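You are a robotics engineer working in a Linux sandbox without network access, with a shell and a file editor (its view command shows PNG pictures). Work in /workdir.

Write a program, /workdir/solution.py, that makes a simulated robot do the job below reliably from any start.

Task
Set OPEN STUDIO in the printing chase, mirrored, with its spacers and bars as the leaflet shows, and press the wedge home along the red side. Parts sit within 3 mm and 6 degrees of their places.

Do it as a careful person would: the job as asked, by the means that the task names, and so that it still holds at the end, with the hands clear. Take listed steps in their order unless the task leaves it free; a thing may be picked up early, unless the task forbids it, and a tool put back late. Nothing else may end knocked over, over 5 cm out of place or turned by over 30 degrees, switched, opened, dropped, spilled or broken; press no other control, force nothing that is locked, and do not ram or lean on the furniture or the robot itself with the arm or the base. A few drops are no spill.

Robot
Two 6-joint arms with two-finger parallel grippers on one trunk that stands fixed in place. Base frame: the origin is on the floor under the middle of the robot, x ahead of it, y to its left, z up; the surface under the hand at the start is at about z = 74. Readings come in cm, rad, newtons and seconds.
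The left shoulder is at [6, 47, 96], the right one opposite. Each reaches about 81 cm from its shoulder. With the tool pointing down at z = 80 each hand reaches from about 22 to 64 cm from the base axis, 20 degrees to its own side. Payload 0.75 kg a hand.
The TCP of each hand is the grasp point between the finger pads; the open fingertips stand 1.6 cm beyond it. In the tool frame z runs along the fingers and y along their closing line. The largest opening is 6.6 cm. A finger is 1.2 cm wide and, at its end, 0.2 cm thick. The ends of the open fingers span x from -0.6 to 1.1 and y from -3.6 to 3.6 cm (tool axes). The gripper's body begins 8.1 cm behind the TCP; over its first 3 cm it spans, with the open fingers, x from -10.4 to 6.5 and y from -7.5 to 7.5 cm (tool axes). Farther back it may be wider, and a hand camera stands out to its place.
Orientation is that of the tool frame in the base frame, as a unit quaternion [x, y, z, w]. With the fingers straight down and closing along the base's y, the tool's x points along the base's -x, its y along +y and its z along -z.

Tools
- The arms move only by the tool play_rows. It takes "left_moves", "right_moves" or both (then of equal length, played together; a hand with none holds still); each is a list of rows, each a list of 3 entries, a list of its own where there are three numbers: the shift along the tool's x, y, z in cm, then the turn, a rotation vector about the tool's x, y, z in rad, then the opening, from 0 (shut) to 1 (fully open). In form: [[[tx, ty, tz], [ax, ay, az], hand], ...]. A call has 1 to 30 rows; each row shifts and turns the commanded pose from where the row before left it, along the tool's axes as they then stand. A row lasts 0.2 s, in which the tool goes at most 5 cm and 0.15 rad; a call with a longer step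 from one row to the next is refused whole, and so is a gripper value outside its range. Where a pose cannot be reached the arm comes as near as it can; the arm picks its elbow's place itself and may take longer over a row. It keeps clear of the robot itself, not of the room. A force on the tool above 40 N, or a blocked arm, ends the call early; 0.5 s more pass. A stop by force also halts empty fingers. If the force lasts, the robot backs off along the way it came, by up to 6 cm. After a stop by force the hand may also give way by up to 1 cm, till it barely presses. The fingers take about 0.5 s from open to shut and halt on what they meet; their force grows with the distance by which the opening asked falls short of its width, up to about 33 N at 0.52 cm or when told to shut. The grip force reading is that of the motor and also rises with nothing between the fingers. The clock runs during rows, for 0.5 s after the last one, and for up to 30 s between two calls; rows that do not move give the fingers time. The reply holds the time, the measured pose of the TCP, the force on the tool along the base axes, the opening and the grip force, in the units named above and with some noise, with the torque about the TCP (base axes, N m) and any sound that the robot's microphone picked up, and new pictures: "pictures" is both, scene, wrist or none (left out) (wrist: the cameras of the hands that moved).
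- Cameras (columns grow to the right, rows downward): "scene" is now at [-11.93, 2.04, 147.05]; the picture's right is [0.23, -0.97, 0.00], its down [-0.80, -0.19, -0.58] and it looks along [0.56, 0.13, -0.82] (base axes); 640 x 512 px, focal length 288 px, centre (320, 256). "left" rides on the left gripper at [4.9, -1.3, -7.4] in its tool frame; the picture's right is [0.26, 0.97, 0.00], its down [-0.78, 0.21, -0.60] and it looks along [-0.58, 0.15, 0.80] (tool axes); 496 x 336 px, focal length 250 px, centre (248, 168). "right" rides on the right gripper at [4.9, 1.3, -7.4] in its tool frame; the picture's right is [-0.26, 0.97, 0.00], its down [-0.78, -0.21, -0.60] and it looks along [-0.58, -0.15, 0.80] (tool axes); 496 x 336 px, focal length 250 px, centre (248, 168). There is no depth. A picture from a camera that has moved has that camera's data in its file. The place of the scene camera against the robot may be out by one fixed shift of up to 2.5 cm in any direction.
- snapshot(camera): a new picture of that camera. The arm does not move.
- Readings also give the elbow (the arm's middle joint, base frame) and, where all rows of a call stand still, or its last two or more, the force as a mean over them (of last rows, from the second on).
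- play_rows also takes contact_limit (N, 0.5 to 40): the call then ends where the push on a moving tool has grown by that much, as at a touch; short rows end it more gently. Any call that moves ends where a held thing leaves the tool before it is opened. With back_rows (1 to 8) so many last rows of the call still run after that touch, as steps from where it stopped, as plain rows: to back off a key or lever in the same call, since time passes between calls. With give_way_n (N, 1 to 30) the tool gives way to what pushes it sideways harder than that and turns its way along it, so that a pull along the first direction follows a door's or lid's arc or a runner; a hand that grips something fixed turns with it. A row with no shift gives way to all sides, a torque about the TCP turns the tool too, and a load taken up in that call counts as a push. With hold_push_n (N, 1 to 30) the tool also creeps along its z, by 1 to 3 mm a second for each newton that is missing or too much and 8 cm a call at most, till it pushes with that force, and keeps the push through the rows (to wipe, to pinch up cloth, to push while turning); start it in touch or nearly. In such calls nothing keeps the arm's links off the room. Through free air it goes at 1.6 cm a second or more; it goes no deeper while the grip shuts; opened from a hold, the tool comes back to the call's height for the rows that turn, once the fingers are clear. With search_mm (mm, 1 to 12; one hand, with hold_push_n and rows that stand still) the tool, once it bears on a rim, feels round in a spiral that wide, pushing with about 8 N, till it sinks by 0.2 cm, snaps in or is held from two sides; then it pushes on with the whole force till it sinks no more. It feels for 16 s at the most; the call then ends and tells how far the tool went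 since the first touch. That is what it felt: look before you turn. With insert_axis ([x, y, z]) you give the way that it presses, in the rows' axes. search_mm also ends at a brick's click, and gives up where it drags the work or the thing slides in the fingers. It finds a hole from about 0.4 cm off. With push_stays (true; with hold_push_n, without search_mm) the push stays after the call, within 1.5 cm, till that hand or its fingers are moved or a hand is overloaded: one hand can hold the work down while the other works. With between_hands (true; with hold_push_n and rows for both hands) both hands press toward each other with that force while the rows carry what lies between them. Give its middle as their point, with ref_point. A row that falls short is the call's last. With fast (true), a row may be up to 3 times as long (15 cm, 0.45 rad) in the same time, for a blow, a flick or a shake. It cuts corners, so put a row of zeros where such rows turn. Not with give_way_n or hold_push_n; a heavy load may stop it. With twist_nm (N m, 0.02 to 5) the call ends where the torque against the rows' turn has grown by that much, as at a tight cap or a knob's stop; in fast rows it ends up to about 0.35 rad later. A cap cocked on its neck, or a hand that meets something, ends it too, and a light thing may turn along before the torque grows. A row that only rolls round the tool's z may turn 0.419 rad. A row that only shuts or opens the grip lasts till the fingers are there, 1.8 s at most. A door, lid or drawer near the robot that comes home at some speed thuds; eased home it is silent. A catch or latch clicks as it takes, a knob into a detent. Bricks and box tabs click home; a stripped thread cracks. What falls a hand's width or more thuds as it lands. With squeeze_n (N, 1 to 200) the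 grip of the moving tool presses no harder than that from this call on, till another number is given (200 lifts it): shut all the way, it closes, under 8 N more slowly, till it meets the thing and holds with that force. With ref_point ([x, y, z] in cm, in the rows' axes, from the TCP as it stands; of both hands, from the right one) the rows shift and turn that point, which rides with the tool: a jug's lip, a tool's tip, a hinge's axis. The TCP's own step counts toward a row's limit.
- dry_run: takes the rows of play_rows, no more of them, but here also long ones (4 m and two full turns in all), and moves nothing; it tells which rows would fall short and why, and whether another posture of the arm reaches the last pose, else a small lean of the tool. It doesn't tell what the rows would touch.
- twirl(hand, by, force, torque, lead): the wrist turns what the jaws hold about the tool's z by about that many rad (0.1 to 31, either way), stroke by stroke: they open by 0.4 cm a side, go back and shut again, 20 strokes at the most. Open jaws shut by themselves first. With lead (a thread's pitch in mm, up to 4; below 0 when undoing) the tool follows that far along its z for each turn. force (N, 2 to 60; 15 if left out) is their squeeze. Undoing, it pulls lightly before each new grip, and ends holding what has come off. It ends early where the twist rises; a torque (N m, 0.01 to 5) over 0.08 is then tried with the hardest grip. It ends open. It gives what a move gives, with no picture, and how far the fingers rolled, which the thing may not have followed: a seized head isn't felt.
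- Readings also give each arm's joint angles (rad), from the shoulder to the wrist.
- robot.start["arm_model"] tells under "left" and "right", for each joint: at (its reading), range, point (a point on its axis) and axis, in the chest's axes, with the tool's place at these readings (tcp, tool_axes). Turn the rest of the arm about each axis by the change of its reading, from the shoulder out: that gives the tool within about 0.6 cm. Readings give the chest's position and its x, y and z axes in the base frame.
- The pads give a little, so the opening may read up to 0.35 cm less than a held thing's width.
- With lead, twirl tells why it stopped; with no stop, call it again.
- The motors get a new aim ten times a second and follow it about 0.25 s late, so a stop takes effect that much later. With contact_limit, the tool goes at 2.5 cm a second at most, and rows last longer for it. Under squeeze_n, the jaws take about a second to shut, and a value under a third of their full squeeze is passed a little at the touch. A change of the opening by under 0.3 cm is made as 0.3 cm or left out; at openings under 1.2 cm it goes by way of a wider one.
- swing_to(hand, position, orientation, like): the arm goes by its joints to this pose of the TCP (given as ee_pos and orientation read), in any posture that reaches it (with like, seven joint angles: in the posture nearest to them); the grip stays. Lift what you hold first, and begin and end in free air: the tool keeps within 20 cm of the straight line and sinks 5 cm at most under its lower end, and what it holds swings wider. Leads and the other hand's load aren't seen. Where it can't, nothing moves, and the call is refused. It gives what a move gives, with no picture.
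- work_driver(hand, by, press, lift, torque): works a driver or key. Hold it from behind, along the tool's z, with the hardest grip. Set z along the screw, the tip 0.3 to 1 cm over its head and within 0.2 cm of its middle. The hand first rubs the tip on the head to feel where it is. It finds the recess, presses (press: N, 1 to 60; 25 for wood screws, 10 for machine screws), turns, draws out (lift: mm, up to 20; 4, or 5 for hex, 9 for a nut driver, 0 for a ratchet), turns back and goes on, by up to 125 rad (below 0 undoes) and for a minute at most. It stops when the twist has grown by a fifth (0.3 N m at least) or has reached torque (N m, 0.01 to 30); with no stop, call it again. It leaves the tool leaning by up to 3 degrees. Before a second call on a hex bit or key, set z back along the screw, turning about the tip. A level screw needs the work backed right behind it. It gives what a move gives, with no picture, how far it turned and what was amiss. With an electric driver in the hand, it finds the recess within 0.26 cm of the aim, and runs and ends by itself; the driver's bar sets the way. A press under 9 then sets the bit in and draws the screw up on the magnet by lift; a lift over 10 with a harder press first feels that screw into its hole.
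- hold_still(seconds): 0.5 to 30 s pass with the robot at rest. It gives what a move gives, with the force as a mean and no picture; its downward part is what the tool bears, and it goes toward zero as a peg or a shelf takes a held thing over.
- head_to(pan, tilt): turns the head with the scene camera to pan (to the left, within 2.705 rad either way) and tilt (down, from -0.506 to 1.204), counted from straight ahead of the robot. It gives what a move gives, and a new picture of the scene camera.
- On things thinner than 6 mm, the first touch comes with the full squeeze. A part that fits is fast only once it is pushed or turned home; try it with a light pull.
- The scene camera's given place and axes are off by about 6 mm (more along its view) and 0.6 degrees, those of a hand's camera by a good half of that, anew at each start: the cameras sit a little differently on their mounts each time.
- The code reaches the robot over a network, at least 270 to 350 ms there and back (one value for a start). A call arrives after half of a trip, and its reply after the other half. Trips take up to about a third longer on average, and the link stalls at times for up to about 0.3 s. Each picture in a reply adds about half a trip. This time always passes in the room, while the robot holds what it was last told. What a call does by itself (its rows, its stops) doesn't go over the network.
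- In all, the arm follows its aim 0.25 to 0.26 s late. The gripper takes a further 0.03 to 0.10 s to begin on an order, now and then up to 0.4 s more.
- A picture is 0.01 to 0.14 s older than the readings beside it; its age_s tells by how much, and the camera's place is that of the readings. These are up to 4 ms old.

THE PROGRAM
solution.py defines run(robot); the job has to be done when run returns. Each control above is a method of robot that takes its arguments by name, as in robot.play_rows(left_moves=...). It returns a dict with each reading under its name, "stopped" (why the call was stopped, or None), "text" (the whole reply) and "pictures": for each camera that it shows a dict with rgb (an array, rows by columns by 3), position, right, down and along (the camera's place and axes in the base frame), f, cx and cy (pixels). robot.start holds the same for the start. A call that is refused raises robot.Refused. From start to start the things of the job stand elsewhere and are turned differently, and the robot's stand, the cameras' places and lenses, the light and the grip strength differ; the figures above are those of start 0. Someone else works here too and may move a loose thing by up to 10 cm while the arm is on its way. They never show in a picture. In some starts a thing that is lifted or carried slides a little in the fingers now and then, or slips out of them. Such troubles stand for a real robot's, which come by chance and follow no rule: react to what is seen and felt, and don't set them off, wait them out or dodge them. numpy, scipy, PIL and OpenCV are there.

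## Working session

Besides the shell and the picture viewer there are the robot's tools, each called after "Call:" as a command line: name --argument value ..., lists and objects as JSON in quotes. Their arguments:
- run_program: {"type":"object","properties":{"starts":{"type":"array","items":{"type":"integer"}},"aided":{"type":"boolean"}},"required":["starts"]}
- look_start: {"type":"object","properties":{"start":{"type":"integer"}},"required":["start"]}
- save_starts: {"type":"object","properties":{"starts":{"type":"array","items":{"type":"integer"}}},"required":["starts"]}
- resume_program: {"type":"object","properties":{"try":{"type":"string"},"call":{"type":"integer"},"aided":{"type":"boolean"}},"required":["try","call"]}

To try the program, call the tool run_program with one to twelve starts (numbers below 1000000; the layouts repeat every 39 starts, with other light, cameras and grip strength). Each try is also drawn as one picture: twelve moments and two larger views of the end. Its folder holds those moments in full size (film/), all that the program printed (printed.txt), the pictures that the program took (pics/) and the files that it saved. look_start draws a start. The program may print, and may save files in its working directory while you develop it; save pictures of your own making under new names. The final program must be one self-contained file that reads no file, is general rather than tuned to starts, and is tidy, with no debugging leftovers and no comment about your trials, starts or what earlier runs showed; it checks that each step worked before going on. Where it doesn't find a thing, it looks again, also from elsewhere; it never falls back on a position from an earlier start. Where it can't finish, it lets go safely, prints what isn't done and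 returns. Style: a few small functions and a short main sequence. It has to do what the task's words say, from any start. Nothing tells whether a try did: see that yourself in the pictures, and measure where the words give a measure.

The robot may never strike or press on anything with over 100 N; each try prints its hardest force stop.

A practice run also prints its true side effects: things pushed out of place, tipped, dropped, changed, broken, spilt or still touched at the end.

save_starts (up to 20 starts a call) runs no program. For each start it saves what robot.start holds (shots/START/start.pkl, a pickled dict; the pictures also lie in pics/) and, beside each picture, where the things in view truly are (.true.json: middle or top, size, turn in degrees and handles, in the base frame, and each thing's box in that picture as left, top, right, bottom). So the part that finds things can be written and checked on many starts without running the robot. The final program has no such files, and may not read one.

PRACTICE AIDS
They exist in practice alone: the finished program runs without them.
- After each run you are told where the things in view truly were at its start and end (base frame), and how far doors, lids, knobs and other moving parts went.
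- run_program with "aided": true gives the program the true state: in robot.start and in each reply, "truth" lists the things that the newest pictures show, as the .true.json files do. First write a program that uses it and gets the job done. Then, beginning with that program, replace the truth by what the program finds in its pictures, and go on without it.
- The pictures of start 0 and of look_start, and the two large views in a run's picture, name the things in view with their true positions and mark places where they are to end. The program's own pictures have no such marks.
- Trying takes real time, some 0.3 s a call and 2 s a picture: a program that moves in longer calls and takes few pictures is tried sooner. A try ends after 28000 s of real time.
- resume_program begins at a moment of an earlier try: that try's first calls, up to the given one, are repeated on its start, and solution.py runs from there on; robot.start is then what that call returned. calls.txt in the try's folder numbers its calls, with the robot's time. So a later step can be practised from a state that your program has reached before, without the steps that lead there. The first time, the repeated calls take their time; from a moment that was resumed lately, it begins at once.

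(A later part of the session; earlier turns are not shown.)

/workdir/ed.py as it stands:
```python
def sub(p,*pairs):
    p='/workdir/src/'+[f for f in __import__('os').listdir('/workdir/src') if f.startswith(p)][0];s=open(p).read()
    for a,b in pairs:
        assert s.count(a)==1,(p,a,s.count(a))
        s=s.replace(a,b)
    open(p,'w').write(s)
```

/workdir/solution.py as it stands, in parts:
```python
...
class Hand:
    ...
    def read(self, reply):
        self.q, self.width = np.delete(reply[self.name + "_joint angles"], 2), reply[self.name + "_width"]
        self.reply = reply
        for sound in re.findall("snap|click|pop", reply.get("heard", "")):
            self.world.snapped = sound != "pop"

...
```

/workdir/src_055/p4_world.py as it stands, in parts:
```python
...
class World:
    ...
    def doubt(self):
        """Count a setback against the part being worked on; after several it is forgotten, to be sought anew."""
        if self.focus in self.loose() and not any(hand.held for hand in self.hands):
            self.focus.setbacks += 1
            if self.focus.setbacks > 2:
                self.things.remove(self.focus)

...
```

View /workdir/v/ends057.png

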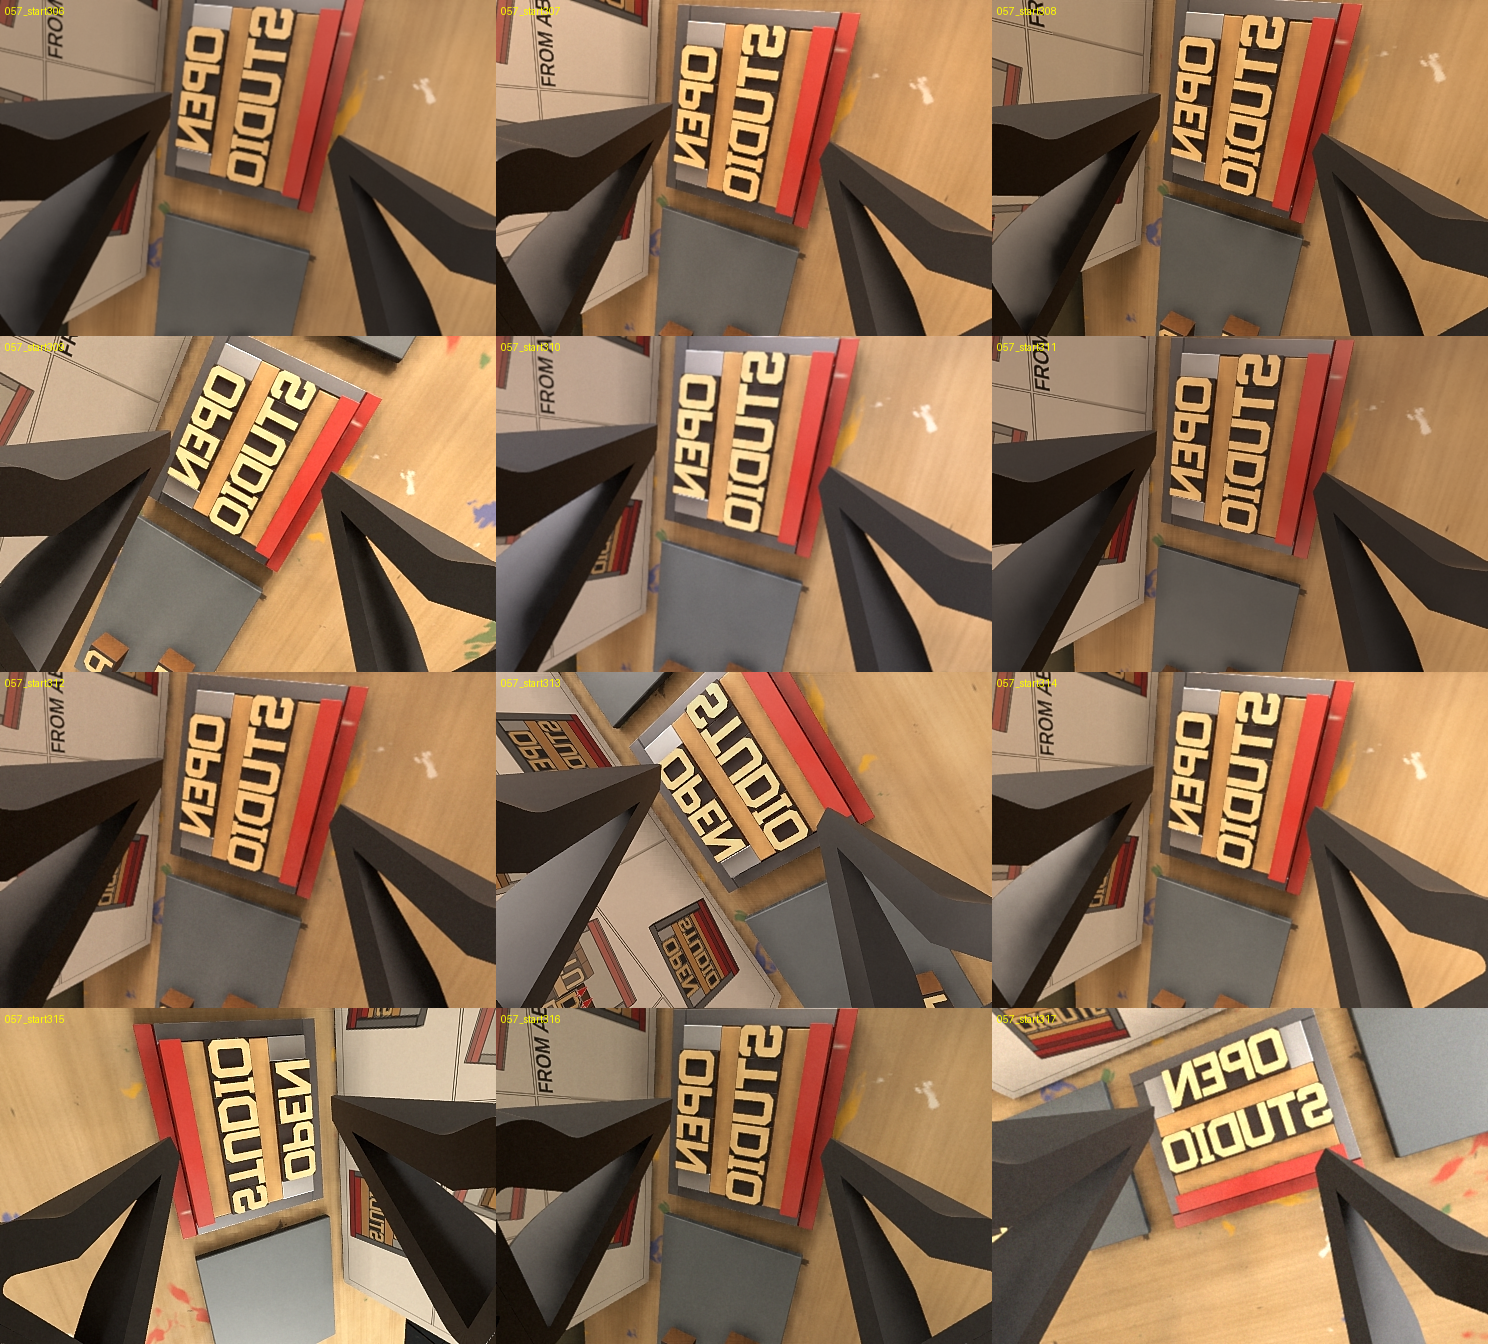

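```bash
cd /workdir && cat > t_slips.py <<'E'
import glob,re
n=0
for d in sorted(glob.glob('runs/03[6-9]*')+glob.glob('runs/04*')+glob.glob('runs/05*')):
    try: L=open(d+'/log.txt').read().split('\n');src=open(d+'/solution.py').read()
    except: continue
    if 'def go_on' in src or d[5:8] in('052','053'): continue
    n+=1
    T={int(l.split()[0]):float(l.split()[1]) for l in open(d+'/calls.txt') if l.split() and l.split()[0].isdigit()}
    for i,l in enumerate(L):
        if '!dropped' in l:
            c=int(l.split()[0]);t=[x for x in L[:i] if ' take ' in x][-1];tc=int(t.split()[0])
            ch=[x for x in L[:i] if '!chase' in x][-1:]
            print(d[5:],l[:70].strip(),'| calls since take',c-tc,'dt %.1f'%(T.get(c,0)-T.get(tc,0)),'| chase',ch and ch[0].split()[2][:12])
print(n)
E
python3 t_slips.py
```

```text
036_start29 317 !dropped bar#18 (60.35,-16.20,79.07 y90.0 t0.3) | calls since take 1 dt 2.2 | chase (40.46,3.01,
041_start23 325 !dropped bar#18 (45.07,-5.86,79.69 y90.1 t0.7) | calls since take 1 dt 2.3 | chase (37.31,14.15
041_start38 564 !dropped wedge#18 (41.59,-25.56,78.47 y0.8 t100.9) | calls since take 2 dt 2.9 | chase (37.11,4.34,
042_start11 260 !dropped spacer#20 (50.65,-7.97,79.13 y97.0 t3.3) | calls since take 1 dt 2.5 | chase (41.00,3.93,
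042_start36 607 !dropped bar#18 (61.49,-19.81,79.06 y78.7 t8.6) | calls since take 2 dt 5.6 | chase (42.16,4.27,
043_start39 575 !dropped wedge#19 (48.21,-12.59,80.99 y89.9 t0.2) | calls since take 2 dt 4.0 | chase (36.94,3.77,
043_start39 591 !dropped wedge#19 (45.03,-15.33,79.48 y-96.4 t90.0) | calls since take 2 dt 4.3 | chase (36.94,3.77,
044_start110 601 !dropped wedge#21 (35.15,-17.01,78.94 y-36.7 t85.5) | calls since take 2 dt 4.7 | chase (37.17,3.68,
044_start79 664 !dropped wedge#19 (31.63,14.28,79.83 y-90.5 t7.6) | calls since take 1 dt 2.2 | chase (37.01,13.56
045_start111 677 !dropped wedge#20 (30.34,-15.86,79.36 y35.1 t0.7) | calls since take 2 dt 9.1 | chase (37.02,-1.33
045_start116 297 !dropped bar#16 (49.76,-15.56,79.49 y90.6 t0.3) | calls since take 1 dt 2.4 | chase (36.97,4.19,
045_start140 310 !dropped bar#18 (44.78,-5.72,80.53 y89.1 t0.6) | calls since take 2 dt 4.2 | chase (37.32,13.09
046_start111 111 !dropped wedge#18 (40.12,-27.05,78.89 y92.1 t108.5) | calls since take 1 dt 2.2 | chase (37.29,-1.62
046_start150 154 !dropped wedge#19 (30.14,-17.12,80.21 y-38.9 t50.2) | calls since take 3 dt 9.9 | chase (37.28,-1.47
054_start283 142 !dropped spacer#20 (47.33,1.09,79.58 y160.2 t3.9) | calls since take 1 dt 2.4 | chase (36.94,13.39
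054_start283 650 !dropped wedge#19 (51.71,-6.22,79.76 y89.4 t1.0) | calls since take 1 dt 2.3 | chase (36.94,13.39
055_start281 144 !dropped O#8 (28.52,18.28,75.55 y-135.6 t0.5) | calls since take 6 dt 18.1 | chase (37.21,-6.12
055_start288 254 !dropped spacer#20 (46.66,-17.12,79.41 y0.7 t3.4) | calls since take 1 dt 2.2 | chase (37.05,-1.45
055_start289 331 !dropped bar#18 (63.56,-16.73,85.53 y169.0 t2.5) | calls since take 2 dt 7.1 | chase (41.22,6.82,
055_start290 586 !dropped bar#18 (59.03,-14.94,79.26 y91.1 t0.2) | calls since take 1 dt 2.3 | chase (36.92,4.58,
056_start302 98 !dropped spacer#17 (48.09,-12.68,78.47 y67.3 t3.3) | calls since take 1 dt 2.4 | chase (42.49,4.89,
056_start305 675 !dropped wedge#20 (33.86,-13.62,78.18 y-44.4 t90.0) | calls since take 1 dt 2.2 | chase (37.10,3.73,
150
```

```bash
cd /workdir && PYTHONPATH=. python3 - <<'E'
from ed import sub
sub('p8',('''            cause = trouble
            world.doubt()''','''            print(f"Trying again to {aim}: {trouble}.")
            cause = trouble
            world.doubt()'''))
E
cat src/dev.py | tail -40; python3 lint.py; python3 build.py dev
```

```text
    w=np.ones(len(A))
    for _ in range(4):
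        a,b=np.average(A,0,w),np.average(B,0,w);H=((A-a)[:,:2]*w[:,None]).T@(B-b)[:,:2];ang=np.arctan2(H[0,1]-H[1,0],H[0,0]+H[1,1])
        M=shift(b[0],b[1],0)@turn(Z,ang)@shift(-a[0],-a[1],0);w=1/(1+(norm(apply(M,A)-B,axis=1)/.3)**2)
    out=[]
    for th,t in pairs:
        P=M@th.pose;e=P[:3,3]-t['centre'];per=180 if len(th.shape.alike)>1 else 360
        dy=(np.degrees(heading(P))-t['yaw']+per/2)%per-per/2;tilt=np.degrees(np.arccos(np.clip(P[2,2],-1,1)));tilt=min(tilt,180-tilt) if th.kind in('spacer','bar') else tilt
        dt=tilt-t['tilt'];dt=(dt+45)%90-45 if th.kind=='bar' else dt
        out.append((th,e,dy,dt))
    return M,out,[kind_of(t) for t in truth if not any(t is u for _,u in pairs)]
def compare_now(world,calls):
    truth=all_truth(calls)
    if not truth: return
    M,out,missing=compare(world,truth);print(fmt(M),'missing',missing,[k for k in FLAT_KINDS+('A','R') if not world.all(k)],'rms',np.round(np.sqrt(np.median([e**2 for _,e,_,_ in out],0)),2))
    for th,e,dy,dt in out:
        if norm(e)>.8 or (th.kind!='spacer' and (abs(dy)>6 or abs(dt)>8)) or th.misses: print('   ',fmt(th),np.round(e,2),f'{dy:.1f} {dt:.1f} flat{th.flat:d} m{th.misses} s{th.sightings} d{th.detail:.1f} r{th.rating:.2f}')
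def true_misfit(kind,slot):
    T=DEV['truth'];c=[t for t in T if kind_of(t)=='chase'];P=[t for t in T if kind_of(t)==kind]
    if c: DEV['chase']=c[0]
    if not P or 'chase' not in DEV: return 'n/a'
    c=DEV['chase'];C=shift(*c['centre'])@turn(Z,rad(c['yaw']));t=min(P,key=lambda t:norm(apply(C,slot[:3,3])-t['centre']))
    d=apply(inv(C),t['centre'])-slot[:3,3]
    return f"true({d[0]:.1f},{d[1]:.1f},{d[2]:.1f} y{(t['yaw']-c['yaw']+90)%180-90:.0f} t{t['tilt']}) ch{c['centre'][:2]}{c['yaw']:.0f}"
SNAPS=[];CHECKS={}
def checkpoint(world):
    CHECKS[DEV['call']]=pickle.dumps(([dict(t.__dict__) for t in world.things],{k:[t.slot for t in v] if k=='forme' else v for k,v in world.__dict__.items() if k not in('things','hands','focus','robot')},[{k:v for k,v in h.__dict__.items() if k not in('world','held','robot','reply','samples')} for h in world.hands]))
def restore(robot,blob):
    T,W,H=pickle.loads(blob);w=World(robot);w.__dict__.update(W)
    for d in T: t=Thing(d['kind'],d['pose'],d['slot']);t.__dict__.update(d);w.things.append(t)
    w.forme=[[t for t in w.things if t.slot==k][0] for k in w.forme]
    for h,d in zip(w.hands,H): h.shades=[d['wood']]*8 if 'wood' in d else [];h.__dict__.update(d);h.shades=[a if np.ndim(a)==2 else np.tile(a,(300,1)) for a in h.shades];h.robot=robot;h.samples=[None]*6;h.read(robot.start)
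    return w
_study=Hand.study
def study(s,data):
    before=[(t.kind,t.slot,t.pose.copy(),t.held,t.placed) for t in s.world.things];g=s.grasp if s.held else None;hp=s.pose
    p=_study(s,data)
    SNAPS.append(dict(call=DEV['call'],hand=s.name,hand_before=hp,hand_pose=s.pose,mount=s.mount,width=s.width,wood=table_colour(s.shades),before=before,grasp_before=g,grasp=s.grasp if s.held else None,things=[(t.kind,t.slot,t.pose.copy(),t.held,t.placed) for t in s.world.things]))
    return p
Hand.study=study
unused def run
no doc: ['run', '__init__', '__init__', '__init__', '__init__', 'add', '__init__', 'read']
2327 lines 204 functions
2453 lines
```

Call:
run_program --starts '[318,319,320,321,322,323,324,325,326,327,328,329]' --aided true

```text
start 318: the program ran to its end; ended at 1624 s after 720 calls; force stops 0; side effects: none; picture: runs/058_start318/film.png
truly, at the start (base frame, cm): printing chase middle [52.3, -1.0, 74.8], turned -88.0 degrees; metal spacer middle [46.2, -16.7, 75.6], turned 0.0 degrees; letter o block middle [66.9, 26.1, 75.2], turned 10.0 degrees; letter p block middle [38.7, -0.2, 75.2], turned 128.0 degrees; letter e block middle [58.4, 16.2, 76.0], turned 17.0 degrees; letter n block middle [45.7, 38.8, 75.2], turned -55.0 degrees; metal spacer middle [42.9, -28.7, 75.2], turned 82.0 degrees; spacing bar middle [58.4, -20.7, 75.6], turned -90.0 degrees; letter s block middle [38.9, 15.1, 75.2], turned -29.0 degrees; letter t block middle [55.9, 11.8, 76.0], turned -90.0 degrees; letter u block middle [48.5, 19.2, 76.0], turned -90.0 degrees; letter d block middle [52.2, 35.8, 75.2], turned -23.0 degrees; letter i block middle [61.6, 23.4, 75.2], turned 35.0 degrees; letter o block middle [48.5, 15.5, 76.0], turned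 -90.0 degrees; spacing bar middle [54.3, -20.7, 75.6], turned -90.0 degrees; locking wedge middle [50.3, -20.7, 76.1], turned -90.0 degrees
truly, at the end (base frame, cm): printing chase middle [51.4, -0.5, 74.8], turned -88.0 degrees; metal spacer middle [55.7, -6.3, 75.2], turned -88.0 degrees; letter o block middle [50.2, 4.8, 75.6], turned -88.0 degrees; letter p block middle [55.5, -1.5, 75.6], turned -88.0 degrees; letter e block middle [55.4, 0.7, 75.6], turned -88.0 degrees; letter n block middle [55.4, 3.2, 75.6], turned 92.0 degrees; metal spacer middle [55.3, 5.5, 75.2], turned -88.0 degrees; spacing bar middle [47.8, -0.6, 75.2], turned -88.0 degrees; letter s block middle [50.6, -6.3, 75.6], turned 92.0 degrees; letter t block middle [50.5, -4.1, 75.6], turned -88.0 degrees; letter u block middle [50.4, -1.7, 75.6], turned -88.0 degrees; letter d block middle [50.3, 0.9, 75.6], turned -88.0 degrees; letter i block middle [50.3, 2.8, 75.6], turned -88.0 degrees; letter o block middle [55.6, -4.1, 75.6], turned -88.0 degrees; spacing bar middle [52.9, -0.5, 75.2], turned -88.0 degrees; locking wedge middle [46.3, -0.7, 75.8], turned 92.0 degrees
calls 721 pics 120 real 1875s cpu 143s clock 1624

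start 319: the program ran to its end; ended at 1493 s after 633 calls; force stops 0; side effects: none; picture: runs/058_start319/film.png
truly, at the start (base frame, cm): printing chase middle [52.3, 10.0, 74.8], turned -88.0 degrees; metal spacer middle [46.2, -6.7, 75.6], turned 0.0 degrees; letter o block middle [65.8, 35.5, 75.2], turned 5.0 degrees; letter p block middle [38.1, 14.5, 75.2], turned -47.0 degrees; letter e block middle [55.9, 25.5, 76.0], turned -90.0 degrees; letter n block middle [44.4, 45.9, 75.2], turned 53.0 degrees; metal spacer middle [46.6, -17.9, 75.6], turned -97.0 degrees; spacing bar middle [58.4, -10.7, 75.6], turned -90.0 degrees; letter s block middle [48.5, 36.7, 76.0], turned -90.0 degrees; letter t block middle [55.9, 21.9, 76.0], turned -90.0 degrees; letter u block middle [42.7, 28.3, 75.6], turned -120.0 degrees; letter d block middle [35.3, 39.1, 75.2], turned 120.0 degrees; letter i block middle [52.5, 29.5, 76.0], turned 179.0 degrees; letter o block middle [48.5, 25.5, 76.0], turned -90.0 degrees; spacing bar middle [60.2, -20.3, 74.8], turned 1.0 degrees; locking wedge middle [50.3, -10.7, 76.1], turned -90.0 degrees
truly, at the end (base frame, cm): printing chase middle [51.9, 10.6, 74.8], turned -88.0 degrees; metal spacer middle [56.2, 4.7, 75.2], turned 92.0 degrees; letter o block middle [50.7, 15.9, 75.6], turned 92.0 degrees; letter p block middle [56.0, 9.6, 75.6], turned -88.0 degrees; letter e block middle [56.0, 11.8, 75.6], turned -88.0 degrees; letter n block middle [55.9, 14.3, 75.6], turned -88.0 degrees; metal spacer middle [55.8, 16.6, 75.2], turned 92.0 degrees; spacing bar middle [53.4, 10.6, 75.2], turned -88.0 degrees; letter s block middle [51.1, 4.8, 75.6], turned 92.0 degrees; letter t block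 middle [51.0, 7.0, 75.6], turned -88.0 degrees; letter u block middle [50.9, 9.4, 75.6], turned -88.0 degrees; letter d block middle [50.8, 12.0, 75.6], turned -88.0 degrees; letter i block middle [50.8, 13.9, 75.6], turned 92.0 degrees; letter o block middle [56.1, 7.0, 75.6], turned -88.0 degrees; spacing bar middle [48.3, 10.4, 75.2], turned 92.0 degrees; locking wedge middle [46.8, 10.4, 75.8], turned -88.0 degrees
calls 634 pics 108 real 1750s cpu 139s clock 1492

start 320: the program ran to its end; ended at 1604 s after 688 calls; force stops 0; side effects: none; picture: runs/058_start320/film.png
truly, at the start (base frame, cm): printing chase middle [42.1, -6.0, 74.8], turned -93.0 degrees; metal spacer middle [35.4, -19.3, 75.6], turned 74.0 degrees; letter o block middle [45.9, 17.0, 76.0], turned -90.0 degrees; letter p block middle [31.4, 6.6, 75.2], turned 149.0 degrees; letter e block middle [45.5, 9.1, 76.0], turned 163.0 degrees; letter n block middle [33.6, 27.7, 75.6], turned -128.0 degrees; metal spacer middle [29.7, -22.8, 74.8], turned -135.0 degrees; spacing bar middle [48.4, -25.7, 75.6], turned -90.0 degrees; letter s block middle [38.5, 21.7, 76.0], turned -90.0 degrees; letter t block middle [56.6, 20.1, 75.2], turned 117.0 degrees; letter u block middle [38.5, 10.9, 76.0], turned -63.0 degrees; letter d block middle [41.5, 33.9, 75.2], turned 104.0 degrees; letter i block middle [45.9, 13.6, 76.0], turned -90.0 degrees; letter o block middle [22.0, 14.2, 75.2], turned 160.0 degrees; spacing bar middle [44.3, -25.7, 75.6], turned -90.0 degrees; locking wedge middle [40.3, -25.7, 76.1], turned -90.0 degrees
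truly, at the end (base frame, cm): printing chase middle [41.5, -6.3, 74.8], turned -94.0 degrees; metal spacer middle [45.2, -12.5, 75.2], turned -94.0 degrees; letter o block middle [40.8, -0.8, 75.6], turned -94.0 degrees; letter p block middle [45.5, -7.7, 75.6], turned -94.0 degrees; letter e block middle [45.7, -5.5, 75.6], turned -94.0 degrees; letter n block middle [45.8, -3.0, 75.6], turned -94.0 degrees; metal spacer middle [46.0, -0.6, 75.2], turned 86.0 degrees; spacing bar middle [38.0, -6.0, 75.2], turned -94.0 degrees; letter s block middle [40.1, -12.0, 75.6], turned 86.0 degrees; letter t block middle [40.3, -9.7, 75.6], turned -94.0 degrees; letter u block middle [40.4, -7.3, 75.6], turned -94.0 degrees; letter d block middle [40.6, -4.8, 75.6], turned -94.0 degrees; letter i block middle [40.7, -2.8, 75.6], turned -94.0 degrees; letter o block middle [45.4, -10.2, 75.6], turned -94.0 degrees; spacing bar middle [43.0, -6.4, 75.2], turned 86.0 degrees; locking wedge middle [36.4, -6.0, 75.8], turned 86.0 degrees
calls 689 pics 117 real 1820s cpu 144s clock 1604

start 321: the program ran to its end; ended at 2269 s after 973 calls; force stops 0; side effects: none; picture: runs/058_start321/film.png
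truly, at the start (base frame, cm): printing chase middle [57.2, 4.0, 74.8], turned -90.0 degrees; metal spacer middle [51.2, -11.7, 75.6], turned 0.0 degrees; letter o block middle [60.9, 27.0, 76.0], turned -90.0 degrees; letter p block middle [45.5, 14.7, 75.2], turned 101.0 degrees; letter e block middle [71.9, 31.3, 75.2], turned -29.0 degrees; letter n block middle [63.2, 38.8, 75.6], turned 5.0 degrees; metal spacer middle [47.6, -18.1, 74.9], turned 17.0 degrees; spacing bar middle [63.4, -15.7, 75.6], turned -90.0 degrees; letter s block middle [43.6, 26.2, 75.2], turned 15.0 degrees; letter t block middle [58.8, 17.5, 76.0], turned 75.0 degrees; letter u block middle [47.1, 20.7, 75.2], turned -176.0 degrees; letter d block middle [58.3, 40.2, 75.2], turned -179.0 degrees; letter i block middle [58.2, 22.4, 76.0], turned -153.0 degrees; letter o block middle [53.5, 20.5, 76.0], turned -90.0 degrees; spacing bar middle [59.3, -15.7, 75.6], turned -90.0 degrees; locking wedge middle [44.6, -18.5, 74.7], turned 87.0 degrees
truly, at the end (base frame, cm): printing chase middle [56.7, 3.9, 74.8], turned -89.0 degrees; metal spacer middle [60.8, -2.0, 75.2], turned 91.0 degrees; letter o block middle [55.6, 9.3, 75.6], turned 91.0 degrees; letter p block middle [60.8, 2.9, 75.6], turned -89.0 degrees; letter e block middle [60.7, 5.1, 75.6], turned -89.0 degrees; letter n block middle [60.7, 7.6, 75.6], turned 91.0 degrees; metal spacer middle [60.7, 10.0, 75.2], turned 91.0 degrees; spacing bar middle [53.1, 4.0, 75.2], turned -89.0 degrees; letter s block middle [55.7, -1.8, 75.6], turned 91.0 degrees; letter t block middle [55.7, 0.4, 75.6], turned -89.0 degrees; letter u block middle [55.7, 2.8, 75.6], turned -89.0 degrees; letter d block middle [55.6, 5.4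, 75.6], turned -89.0 degrees; letter i block middle [55.6, 7.3, 75.6], turned 91.0 degrees; letter o block middle [60.8, 0.3, 75.6], turned -89.0 degrees; spacing bar middle [58.2, 3.9, 75.2], turned -89.0 degrees; locking wedge middle [51.5, 3.9, 75.8], turned -89.0 degrees
 324 !cut short stopped in row 18 (right hand): the held thing left the tool; the commanded pose is now the me
 324 !trouble the right arm was stopped: stopped in row 18 (right hand): the held thing left the tool; the com
Trying again to set the bar, part 7 of 15: the right arm was stopped: stopped in row 18 (right hand): the held thing left the tool; the commanded pose is now the measured one.
 324 !dropped bar#18 (40.51,3.90,79.78 y90.2 t5.6)
 326 !resync [ 0.   -0.03  0.   -0.   -0.    0.  ]
 373 !earlier O#10 3 [-0.1  -0.23  0.1   0.    0.   -0.  ]
 399 !cut short stopped in row 4 (left hand): the held thing left the tool; the commanded pose is now the meas
 399 !trouble the left arm was stopped: stopped in row 4 (left hand): the held thing left the tool; the comman
Trying again to set the bar, part 7 of 15: the left arm was stopped: stopped in row 4 (left hand): the held thing left the tool; the commanded pose is now the measured one.
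 399 !dropped spacer#16 (43.95,9.47,78.82 y-90.8 t0.5)
 401 !resync [ 0.01 -0.03 -0.   -0.    0.    0.01]
 420 !trouble no room for the fingers beside the spacer 
Trying again to set the bar, part 7 of 15: no room for the fingers beside the spacer.
 876 !trouble the wedge lies otherwise than it seemed 
Trying again to set the wedge, part 15 of 15: the wedge lies otherwise than it seemed.
calls 974 pics 168 real 2582s cpu 237s clock 2268

start 322: the program ran to its end; ended at 1488 s after 613 calls; force stops 0; side effects: none; picture: runs/058_start322/film.png
truly, at the start (base frame, cm): printing chase middle [52.2, 13.8, 74.8], turned -89.0 degrees; metal spacer middle [45.9, 1.4, 75.6], turned -19.0 degrees; letter o block middle [65.5, 38.6, 75.2], turned -111.0 degrees; letter p block middle [38.4, 23.5, 75.2], turned -75.0 degrees; letter e block middle [55.9, 30.5, 76.0], turned -90.0 degrees; letter n block middle [39.9, 54.5, 75.2], turned 52.0 degrees; metal spacer middle [45.0, -13.3, 75.6], turned -56.0 degrees; spacing bar middle [58.4, -5.7, 75.6], turned -90.0 degrees; letter s block middle [34.8, 33.9, 75.2], turned 174.0 degrees; letter t block middle [55.9, 26.8, 76.0], turned -90.0 degrees; letter u block middle [48.5, 34.2, 76.0], turned -90.0 degrees; letter d block middle [33.5, 45.2, 75.2], turned -14.0 degrees; letter i block middle [57.8, 35.9, 76.0], turned 80.0 degrees; letter o block middle [48.5, 30.5, 76.0], turned -90.0 degrees; spacing bar middle [54.3, -5.7, 75.6], turned -90.0 degrees; locking wedge middle [50.3, -5.7, 76.1], turned -90.0 degrees
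truly, at the end (base frame, cm): printing chase middle [51.7, 13.7, 74.8], turned -89.0 degrees; metal spacer middle [55.7, 19.7, 75.2], turned -89.0 degrees; letter o block middle [50.6, 19.1, 75.6], turned 91.0 degrees; letter p block middle [55.8, 12.7, 75.6], turned -89.0 degrees; letter e block middle [55.7, 14.9, 75.6], turned -89.0 degrees; letter n block middle [55.7, 17.4, 75.6], turned -89.0 degrees; metal spacer middle [55.9, 7.8, 75.2], turned -89.0 degrees; spacing bar middle [48.1, 13.6, 75.2], turned 91.0 degrees; letter s block middle [50.8, 8.0, 75.6], turned -89.0 degrees; letter t block middle [50.7, 10.2, 75.6], turned -89.0 degrees; letter u block middle [50.7, 12.6, 75.6], turned -89.0 degrees; letter d block middle [50.6, 15.2, 75.6], turned -89.0 degrees; letter i block middle [50.6, 17.1, 75.6], turned -89.0 degrees; letter o block middle [55.8, 10.1, 75.6], turned 91.0 degrees; spacing bar middle [53.2, 13.7, 75.2], turned -89.0 degrees; locking wedge middle [46.6, 13.6, 75.8], turned -89.0 degrees
calls 614 pics 108 real 1778s cpu 132s clock 1488

start 323: the program ran to its end; ended at 1583 s after 693 calls; force stops 0; side effects: none; picture: runs/058_start323/film.png
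truly, at the start (base frame, cm): printing chase middle [57.2, 4.0, 74.8], turned -90.0 degrees; metal spacer middle [50.1, -7.5, 75.6], turned -83.0 degrees; letter o block middle [60.9, 27.0, 76.0], turned -90.0 degrees; letter p block middle [42.7, 17.0, 75.2], turned 11.0 degrees; letter e block middle [60.9, 20.5, 76.0], turned -90.0 degrees; letter n block middle [63.5, 44.4, 75.2], turned -44.0 degrees; metal spacer middle [48.1, -15.0, 75.3], turned 46.0 degrees; spacing bar middle [63.4, -15.7, 75.6], turned -90.0 degrees; letter s block middle [44.5, 26.2, 75.2], turned -105.0 degrees; letter t block middle [71.1, 30.9, 75.2], turned -51.0 degrees; letter u block middle [47.8, 20.0, 75.5], turned -74.0 degrees; letter d block middle [45.2, 41.4, 75.2], turned -93.0 degrees; letter i block middle [60.9, 23.6, 76.0], turned -90.0 degrees; letter o block middle [53.5, 20.5, 76.0], turned -90.0 degrees; spacing bar middle [59.3, -15.7, 75.6], turned -90.0 degrees; locking wedge middle [55.3, -15.7, 76.1], turned -90.0 degrees
truly, at the end (base frame, cm): printing chase middle [56.5, 4.3, 74.8], turned -90.0 degrees; metal spacer middle [60.5, 10.3, 75.2], turned 90.0 degrees; letter o block middle [55.4, 9.8, 75.6], turned -90.0 degrees; letter p block middle [60.6, 3.2, 75.6], turned -90.0 degrees; letter e block middle [60.5, 5.5, 75.6], turned -90.0 degrees; letter n block middle [60.5, 7.9, 75.6], turned -90.0 degrees; metal spacer middle [60.6, -1.6, 75.2], turned 90.0 degrees; spacing bar middle [52.9, 4.4, 75.2], turned -90.0 degrees; letter s block middle [55.5, -1.4, 75.6], turned 90.0 degrees; letter t block middle [55.5, 0.9, 75.6], turned -90.0 degrees; letter u block middle [55.5, 3.3, 75.6], turned -90.0 degrees; letter d block middle [55.4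, 5.8, 75.6], turned -90.0 degrees; letter i block middle [55.4, 7.8, 75.6], turned -90.0 degrees; letter o block middle [60.6, 0.7, 75.6], turned -90.0 degrees; spacing bar middle [58.0, 4.3, 75.2], turned -90.0 degrees; locking wedge middle [51.3, 4.3, 75.8], turned 90.0 degrees
 109 !trouble the spacer lies otherwise than it seemed 
Trying again to set the spacer, part 1 of 15: the spacer lies otherwise than it seemed.
calls 694 pics 114 real 1835s cpu 138s clock 1583

start 324: the program ran to its end; ended at 1498 s after 653 calls; force stops 0; side effects: none; picture: runs/058_start324/film.png
truly, at the start (base frame, cm): printing chase middle [52.0, 3.4, 74.8], turned -89.0 degrees; metal spacer middle [45.2, -9.3, 75.6], turned -107.0 degrees; letter o block middle [64.9, 28.7, 75.2], turned 123.0 degrees; letter p block middle [38.3, 18.3, 75.2], turned -88.0 degrees; letter e block middle [55.9, 20.5, 76.0], turned -90.0 degrees; letter n block middle [36.7, 39.7, 75.2], turned 112.0 degrees; metal spacer middle [49.4, -26.4, 74.9], turned 98.0 degrees; spacing bar middle [58.4, -15.7, 75.6], turned -90.0 degrees; letter s block middle [38.4, 32.2, 75.2], turned -112.0 degrees; letter t block middle [55.9, 16.8, 76.0], turned -90.0 degrees; letter u block middle [50.9, 19.7, 76.0], turned 166.0 degrees; letter d block middle [55.5, 42.6, 75.2], turned 124.0 degrees; letter i block middle [66.7, 33.1, 75.2], turned -84.0 degrees; letter o block middle [42.4, 24.8, 75.2], turned -177.0 degrees; spacing bar middle [54.3, -15.7, 75.6], turned -90.0 degrees; locking wedge middle [50.3, -15.7, 76.1], turned -90.0 degrees
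truly, at the end (base frame, cm): printing chase middle [51.4, 3.3, 74.8], turned -89.0 degrees; metal spacer middle [55.6, -2.6, 75.2], turned -89.0 degrees; letter o block middle [50.3, 8.7, 75.6], turned 91.0 degrees; letter p block middle [55.5, 2.3, 75.6], turned -89.0 degrees; letter e block middle [55.5, 4.5, 75.6], turned -89.0 degrees; letter n block middle [55.4, 7.0, 75.6], turned -89.0 degrees; metal spacer middle [55.4, 9.3, 75.2], turned -89.0 degrees; spacing bar middle [47.9, 3.3, 75.2], turned -89.0 degrees; letter s block middle [50.5, -2.5, 75.6], turned 91.0 degrees; letter t block middle [50.5, -0.2, 75.6], turned -89.0 degrees; letter u block middle [50.4, 2.2, 75.6], turned -89.0 degrees; letter d block middle [50.4, 4.7, 75.6], turned -89.0 degrees; letter i block middle [50.3, 6.7, 75.6], turned 91.0 degrees; letter o block middle [55.6, -0.3, 75.6], turned -89.0 degrees; spacing bar middle [53.0, 3.3, 75.2], turned -89.0 degrees; locking wedge middle [46.3, 3.2, 75.8], turned -89.0 degrees
 262 !trouble the spacer is not where it was 
Trying again to set the spacer, part 6 of 15: the spacer is not where it was.
 449 !trouble the left hand has met something 
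Trying again to set the I, part 12 of 15: the left hand has met something.
calls 654 pics 108 real 1745s cpu 137s clock 1498

start 325: the program ran to its end; ended at 1186 s after 591 calls; force stops 0; side effects: none; picture: runs/058_start325/film.png
truly, at the start (base frame, cm): printing chase middle [52.2, 4.0, 74.8], turned -90.0 degrees; metal spacer middle [46.2, -11.7, 75.6], turned 0.0 degrees; letter o block middle [55.9, 27.0, 76.0], turned -90.0 degrees; letter p block middle [50.8, 15.4, 76.0], turned 77.0 degrees; letter e block middle [55.8, 21.7, 76.0], turned 127.0 degrees; letter n block middle [55.6, 43.1, 75.2], turned -122.0 degrees; metal spacer middle [46.2, -19.7, 75.6], turned 0.0 degrees; spacing bar middle [58.4, -15.7, 75.6], turned -90.0 degrees; letter s block middle [33.7, 27.9, 75.2], turned -31.0 degrees; letter t block middle [55.9, 16.8, 76.0], turned -90.0 degrees; letter u block middle [42.8, 23.2, 75.5], turned -99.0 degrees; letter d block middle [49.3, 43.0, 75.2], turned 88.0 degrees; letter i block middle [64.4, 30.2, 75.2], turned 138.0 degrees; letter o block middle [48.5, 20.5, 76.0], turned -90.0 degrees; spacing bar middle [54.3, -15.7, 75.6], turned -90.0 degrees; locking wedge middle [50.3, -15.7, 76.1], turned -90.0 degrees
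truly, at the end (base frame, cm): printing chase middle [51.4, 3.8, 74.8], turned -90.0 degrees; metal spacer middle [54.3, -2.2, 75.2], turned 89.0 degrees; letter o block middle [55.9, 27.0, 76.0], turned -90.0 degrees; letter p block middle [54.6, 2.7, 75.6], turned -90.0 degrees; letter e block middle [54.5, 5.0, 75.6], turned -88.0 degrees; letter n block middle [54.3, 7.4, 75.6], turned 92.0 degrees; metal spacer middle [40.7, -24.2, 74.8], turned -177.0 degrees; spacing bar middle [58.4, -15.7, 75.6], turned -90.0 degrees; letter s block middle [33.7, 27.9, 75.2], turned -31.0 degrees; letter t block middle [55.9, 16.8, 76.0], turned -90.0 degrees; letter u block middle [42.8, 23.2, 75.5], turned -99.0 degrees; letter d block middle [49.3, 43.0, 75.2], turned 88.0 degrees; letter i block middle [64.4, 30.2, 75.2], turned 138.0 degrees; letter o block middle [54.5, 0.1, 75.6], turned 90.0 degrees; spacing bar middle [54.3, -15.7, 75.6], turned -90.0 degrees; locking wedge middle [50.3, -15.7, 76.1], turned -90.0 degrees
 174 !trouble the fingers missed the E 
Trying again to set the E, part 4 of 15: the fingers missed the E.
 556 !failed Traceback (most recent call last):
  File "solution.py", line 2356, in run
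    work(world)
    ~~
Not done: could not set the spacer, part 6 of 15 (too many steps).
calls 592 pics 101 real 1330s cpu 112s clock 1186

start 326: the program ran to its end; ended at 1623 s after 670 calls; force stops 0; side effects: none; picture: runs/058_start326/film.png
truly, at the start (base frame, cm): printing chase middle [52.2, -6.0, 74.8], turned -90.0 degrees; metal spacer middle [46.2, -17.3, 75.6], turned -112.0 degrees; letter o block middle [55.9, 17.0, 76.0], turned -90.0 degrees; letter p block middle [40.3, 7.5, 75.2], turned 82.0 degrees; letter e block middle [65.5, 20.5, 75.2], turned -94.0 degrees; letter n block middle [39.2, 29.0, 75.2], turned 56.0 degrees; metal spacer middle [43.1, -26.8, 75.3], turned 38.0 degrees; spacing bar middle [58.4, -25.7, 75.6], turned -90.0 degrees; letter s block middle [48.5, 21.7, 76.0], turned -90.0 degrees; letter t block middle [55.9, 6.9, 76.0], turned -90.0 degrees; letter u block middle [43.0, 13.5, 75.6], turned -123.0 degrees; letter d block middle [56.4, 33.8, 75.2], turned 16.0 degrees; letter i block middle [60.6, 21.0, 75.2], turned -173.0 degrees; letter o block middle [50.7, 11.6, 76.0], turned -2.0 degrees; spacing bar middle [54.3, -25.7, 75.6], turned -90.0 degrees; locking wedge middle [50.3, -25.7, 76.1], turned -90.0 degrees
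truly, at the end (base frame, cm): printing chase middle [51.8, -5.9, 74.8], turned -90.0 degrees; metal spacer middle [55.9, 0.1, 75.2], turned -90.0 degrees; letter o block middle [50.8, -0.5, 75.6], turned -90.0 degrees; letter p block middle [55.9, -7.0, 75.6], turned -90.0 degrees; letter e block middle [55.9, -4.8, 75.6], turned -90.0 degrees; letter n block middle [55.9, -2.3, 75.6], turned -90.0 degrees; metal spacer middle [55.9, -11.9, 75.2], turned -90.0 degrees; spacing bar middle [48.2, -5.9, 75.2], turned -90.0 degrees; letter s block middle [50.8, -11.6, 75.6], turned 90.0 degrees; letter t block middle [50.8, -9.4, 75.6], turned -90.0 degrees; letter u block middle [50.8, -7.0, 75.6], turned -90.0 degrees; letter d block middle [50.8, -4.4, 75.6], turned -90.0 degrees; letter i block middle [50.8, -2.5, 75.6], turned 90.0 degrees; letter o block middle [55.9, -9.6, 75.6], turned -90.0 degrees; spacing bar middle [53.3, -6.0, 75.2], turned 90.0 degrees; locking wedge middle [46.7, -5.9, 75.8], turned 90.0 degrees
 155 !trouble the P is not where it was 
Trying again to set the P, part 3 of 15: the P is not where it was.
 354 !earlier S#8 0 [-0.3  -0.81  0.06  0.    0.   -0.02]
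calls 671 pics 111 real 1871s cpu 139s clock 1622

start 327: the program ran to its end; ended at 1765 s after 775 calls; force stops 0; side effects: none; picture: runs/058_start327/film.png
truly, at the start (base frame, cm): printing chase middle [52.2, -1.0, 74.8], turned -90.0 degrees; metal spacer middle [46.2, -16.7, 75.6], turned 0.0 degrees; letter o block middle [55.9, 22.0, 76.0], turned -90.0 degrees; letter p block middle [36.1, 3.7, 75.2], turned -87.0 degrees; letter e block middle [64.7, 26.6, 75.2], turned -54.0 degrees; letter n block middle [46.2, 34.3, 75.5], turned 61.0 degrees; metal spacer middle [41.2, -29.7, 74.8], turned 107.0 degrees; spacing bar middle [58.4, -20.7, 75.6], turned -90.0 degrees; letter s block middle [36.9, 18.7, 75.2], turned 4.0 degrees; letter t block middle [51.9, 11.9, 76.0], turned -107.0 degrees; letter u block middle [42.1, 23.6, 75.2], turned -172.0 degrees; letter d block middle [58.6, 31.3, 76.0], turned 48.0 degrees; letter i block middle [55.7, 17.1, 76.0], turned 26.0 degrees; letter o block middle [42.3, 17.0, 75.2], turned -115.0 degrees; spacing bar middle [54.3, -20.7, 75.6], turned -90.0 degrees; locking wedge middle [50.3, -20.7, 76.1], turned -90.0 degrees
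truly, at the end (base frame, cm): printing chase middle [51.7, -0.7, 74.8], turned -90.0 degrees; metal spacer middle [55.7, 5.3, 75.2], turned 90.0 degrees; letter o block middle [55.7, -4.3, 75.6], turned -90.0 degrees; letter p block middle [55.7, -1.8, 75.6], turned -90.0 degrees; letter e block middle [55.7, 0.5, 75.6], turned -90.0 degrees; letter n block middle [55.7, 2.9, 75.6], turned -90.0 degrees; metal spacer middle [55.7, -6.6, 75.2], turned -90.0 degrees; spacing bar middle [48.1, -0.6, 75.2], turned -90.0 degrees; letter s block middle [50.6, -6.4, 75.6], turned 90.0 degrees; letter t block middle [50.6, -4.2, 75.6], turned -90.0 degrees; letter u block middle [50.6, -1.8, 75.6], turned -90.0 degrees; letter d block middle [50.6, 0.8, 75.6], turned -90.0 degrees; letter i block middle [50.6, 2.7, 75.6], turned -90.0 degrees; letter o block middle [50.6, 4.7, 75.6], turned 90.0 degrees; spacing bar middle [53.2, -0.7, 75.2], turned -90.0 degrees; locking wedge middle [46.5, -0.7, 75.8], turned -90.0 degrees
 625 !trouble the fingers missed the wedge 
Trying again to set the wedge, part 15 of 15: the fingers missed the wedge.
 630 !trouble the wedge is not where it was 
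Trying again to set the wedge, part 15 of 15: the wedge is not where it was.
Trying again to set the wedge, part 15 of 15: the wedge is not where it was.
 646 !cut short stopped in row 4 (right hand): the held thing left the tool; the commanded pose is now the mea
 646 !trouble the right arm was stopped: stopped in row 4 (right hand): the held thing left the tool; the comm
Trying again to set the wedge, part 15 of 15: the right arm was stopped: stopped in row 4 (right hand): the held thing left the tool; the commanded pose is now the measured one.
 646 !dropped wedge#21 (53.09,-20.98,79.35 y90.2 t77.2)
 648 !resync [ 0.   -0.01 -0.01  0.    0.01  0.  ]
calls 776 pics 122 real 2036s cpu 156s clock 1764

start 328: the program ran to its end; ended at 1744 s after 739 calls; force stops 0; side effects: none; picture: runs/058_start328/film.png
truly, at the start (base frame, cm): printing chase middle [57.3, 7.7, 74.8], turned -91.0 degrees; metal spacer middle [47.3, -5.7, 74.9], turned 166.0 degrees; letter o block middle [60.9, 32.0, 76.0], turned -90.0 degrees; letter p block middle [43.2, 18.6, 75.2], turned 180.0 degrees; letter e block middle [60.9, 25.5, 76.0], turned -90.0 degrees; letter n block middle [50.0, 37.6, 76.0], turned 177.0 degrees; metal spacer middle [56.6, -14.4, 75.6], turned 150.0 degrees; spacing bar middle [63.4, -10.7, 75.6], turned -90.0 degrees; letter s block middle [41.5, 31.5, 75.2], turned 3.0 degrees; letter t block middle [58.1, 21.6, 76.0], turned 92.0 degrees; letter u block middle [47.7, 25.7, 75.5], turned 36.0 degrees; letter d block middle [42.6, 44.9, 75.2], turned 136.0 degrees; letter i block middle [70.6, 34.8, 75.2], turned 12.0 degrees; letter o block middle [53.5, 25.5, 76.0], turned -90.0 degrees; spacing bar middle [63.2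, -21.7, 74.8], turned 174.0 degrees; locking wedge middle [44.5, -19.7, 74.7], turned -113.0 degrees
truly, at the end (base frame, cm): printing chase middle [56.5, 7.2, 74.8], turned -91.0 degrees; metal spacer middle [60.7, 13.1, 75.2], turned -90.0 degrees; letter o block middle [55.6, 12.6, 75.6], turned 90.0 degrees; letter p block middle [60.6, 6.0, 75.6], turned -90.0 degrees; letter e block middle [60.6, 8.3, 75.6], turned -91.0 degrees; letter n block middle [60.6, 10.7, 75.6], turned -90.0 degrees; metal spacer middle [60.6, 1.2, 75.2], turned -91.0 degrees; spacing bar middle [53.0, 7.2, 75.2], turned -90.0 degrees; letter s block middle [55.5, 1.5, 75.6], turned -90.0 degrees; letter t block middle [55.5, 3.7, 75.6], turned -90.0 degrees; letter u block middle [55.5, 6.1, 75.6], turned -90.0 degrees; letter d block middle [55.5, 8.7, 75.6], turned -90.0 degrees; letter i block middle [55.5, 10.6, 75.6], turned -90.0 degrees; letter o block middle [60.6, 3.5, 75.6], turned -90.0 degrees; spacing bar middle [58.1, 7.2, 75.2], turned -90.0 degrees; locking wedge middle [51.4, 7.3, 75.8], turned -90.0 degrees
 632 !trouble the wedge lies otherwise than it seemed 
Trying again to set the wedge, part 15 of 15: the wedge lies otherwise than it seemed.
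calls 740 pics 119 real 1981s cpu 147s clock 1744

start 329: the program ran to its end; ended at 2169 s after 950 calls; force stops 0; side effects: none; picture: runs/058_start329/film.png
truly, at the start (base frame, cm): printing chase middle [52.2, 4.0, 74.8], turned -90.0 degrees; metal spacer middle [46.2, -11.7, 75.6], turned 0.0 degrees; letter o block middle [55.9, 27.0, 76.0], turned -90.0 degrees; letter p block middle [37.5, 4.2, 75.2], turned 56.0 degrees; letter e block middle [62.8, 32.0, 75.2], turned 40.0 degrees; letter n block middle [48.6, 42.3, 75.2], turned 173.0 degrees; metal spacer middle [43.6, -22.9, 75.3], turned 139.0 degrees; spacing bar middle [58.4, -15.7, 75.6], turned -90.0 degrees; letter s block middle [39.1, 19.1, 75.2], turned -81.0 degrees; letter t block middle [54.9, 20.5, 76.0], turned 73.0 degrees; letter u block middle [48.5, 24.2, 76.0], turned -90.0 degrees; letter d block middle [42.8, 44.5, 75.2], turned -48.0 degrees; letter i block middle [67.0, 29.8, 75.2], turned 178.0 degrees; letter o block middle [48.5, 20.5, 76.0], turned -90.0 degrees; spacing bar middle [53.9, -19.4, 75.6], turned 90.0 degrees; locking wedge middle [50.3, -15.7, 76.1], turned -90.0 degrees
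truly, at the end (base frame, cm): printing chase middle [51.8, 4.1, 74.8], turned -90.0 degrees; metal spacer middle [55.9, 10.1, 75.2], turned -90.0 degrees; letter o block middle [50.8, 9.5, 75.6], turned 90.0 degrees; letter p block middle [55.9, 3.0, 75.6], turned -90.0 degrees; letter e block middle [55.9, 5.2, 75.6], turned -90.0 degrees; letter n block middle [55.9, 7.7, 75.6], turned -90.0 degrees; metal spacer middle [55.9, -1.9, 75.2], turned 90.0 degrees; spacing bar middle [48.2, 4.1, 75.2], turned -90.0 degrees; letter s block middle [50.8, -1.7, 75.6], turned 90.0 degrees; letter t block middle [50.8, 0.6, 75.6], turned -90.0 degrees; letter u block middle [50.8, 3.0, 75.6], turned -90.0 degrees; letter d block middle [50.8, 5.5, 75.6], turned -90.0 degrees; letter i block middle [50.8, 7.5, 75.6], turned 90.0 degrees; letter o block middle [55.9, 0.4, 75.6], turned 90.0 degrees; spacing bar middle [53.3, 4.0, 75.2], turned 90.0 degrees; locking wedge middle [46.7, 4.1, 75.8], turned 90.0 degrees
 249 !trouble the left hand has met something 
Trying again to set the E, part 4 of 15: the left hand has met something.
Trying again to set the spacer, part 6 of 15: the left hand has met something.
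Trying again to set the I, part 12 of 15: the left hand has met something.
Trying again to set the I, part 12 of 15: the left hand has met something.
 765 !trouble the fingers missed the wedge 
Trying again to set the wedge, part 15 of 15: the fingers missed the wedge.
 770 !trouble the wedge is not where it was 
Trying again to set the wedge, part 15 of 15: the wedge is not where it was.
Trying again to set the wedge, part 15 of 15: the fingers missed the wedge.
Trying again to set the wedge, part 15 of 15: the left hand has met something.
calls 951 pics 143 real 2436s cpu 189s clock 2169
```

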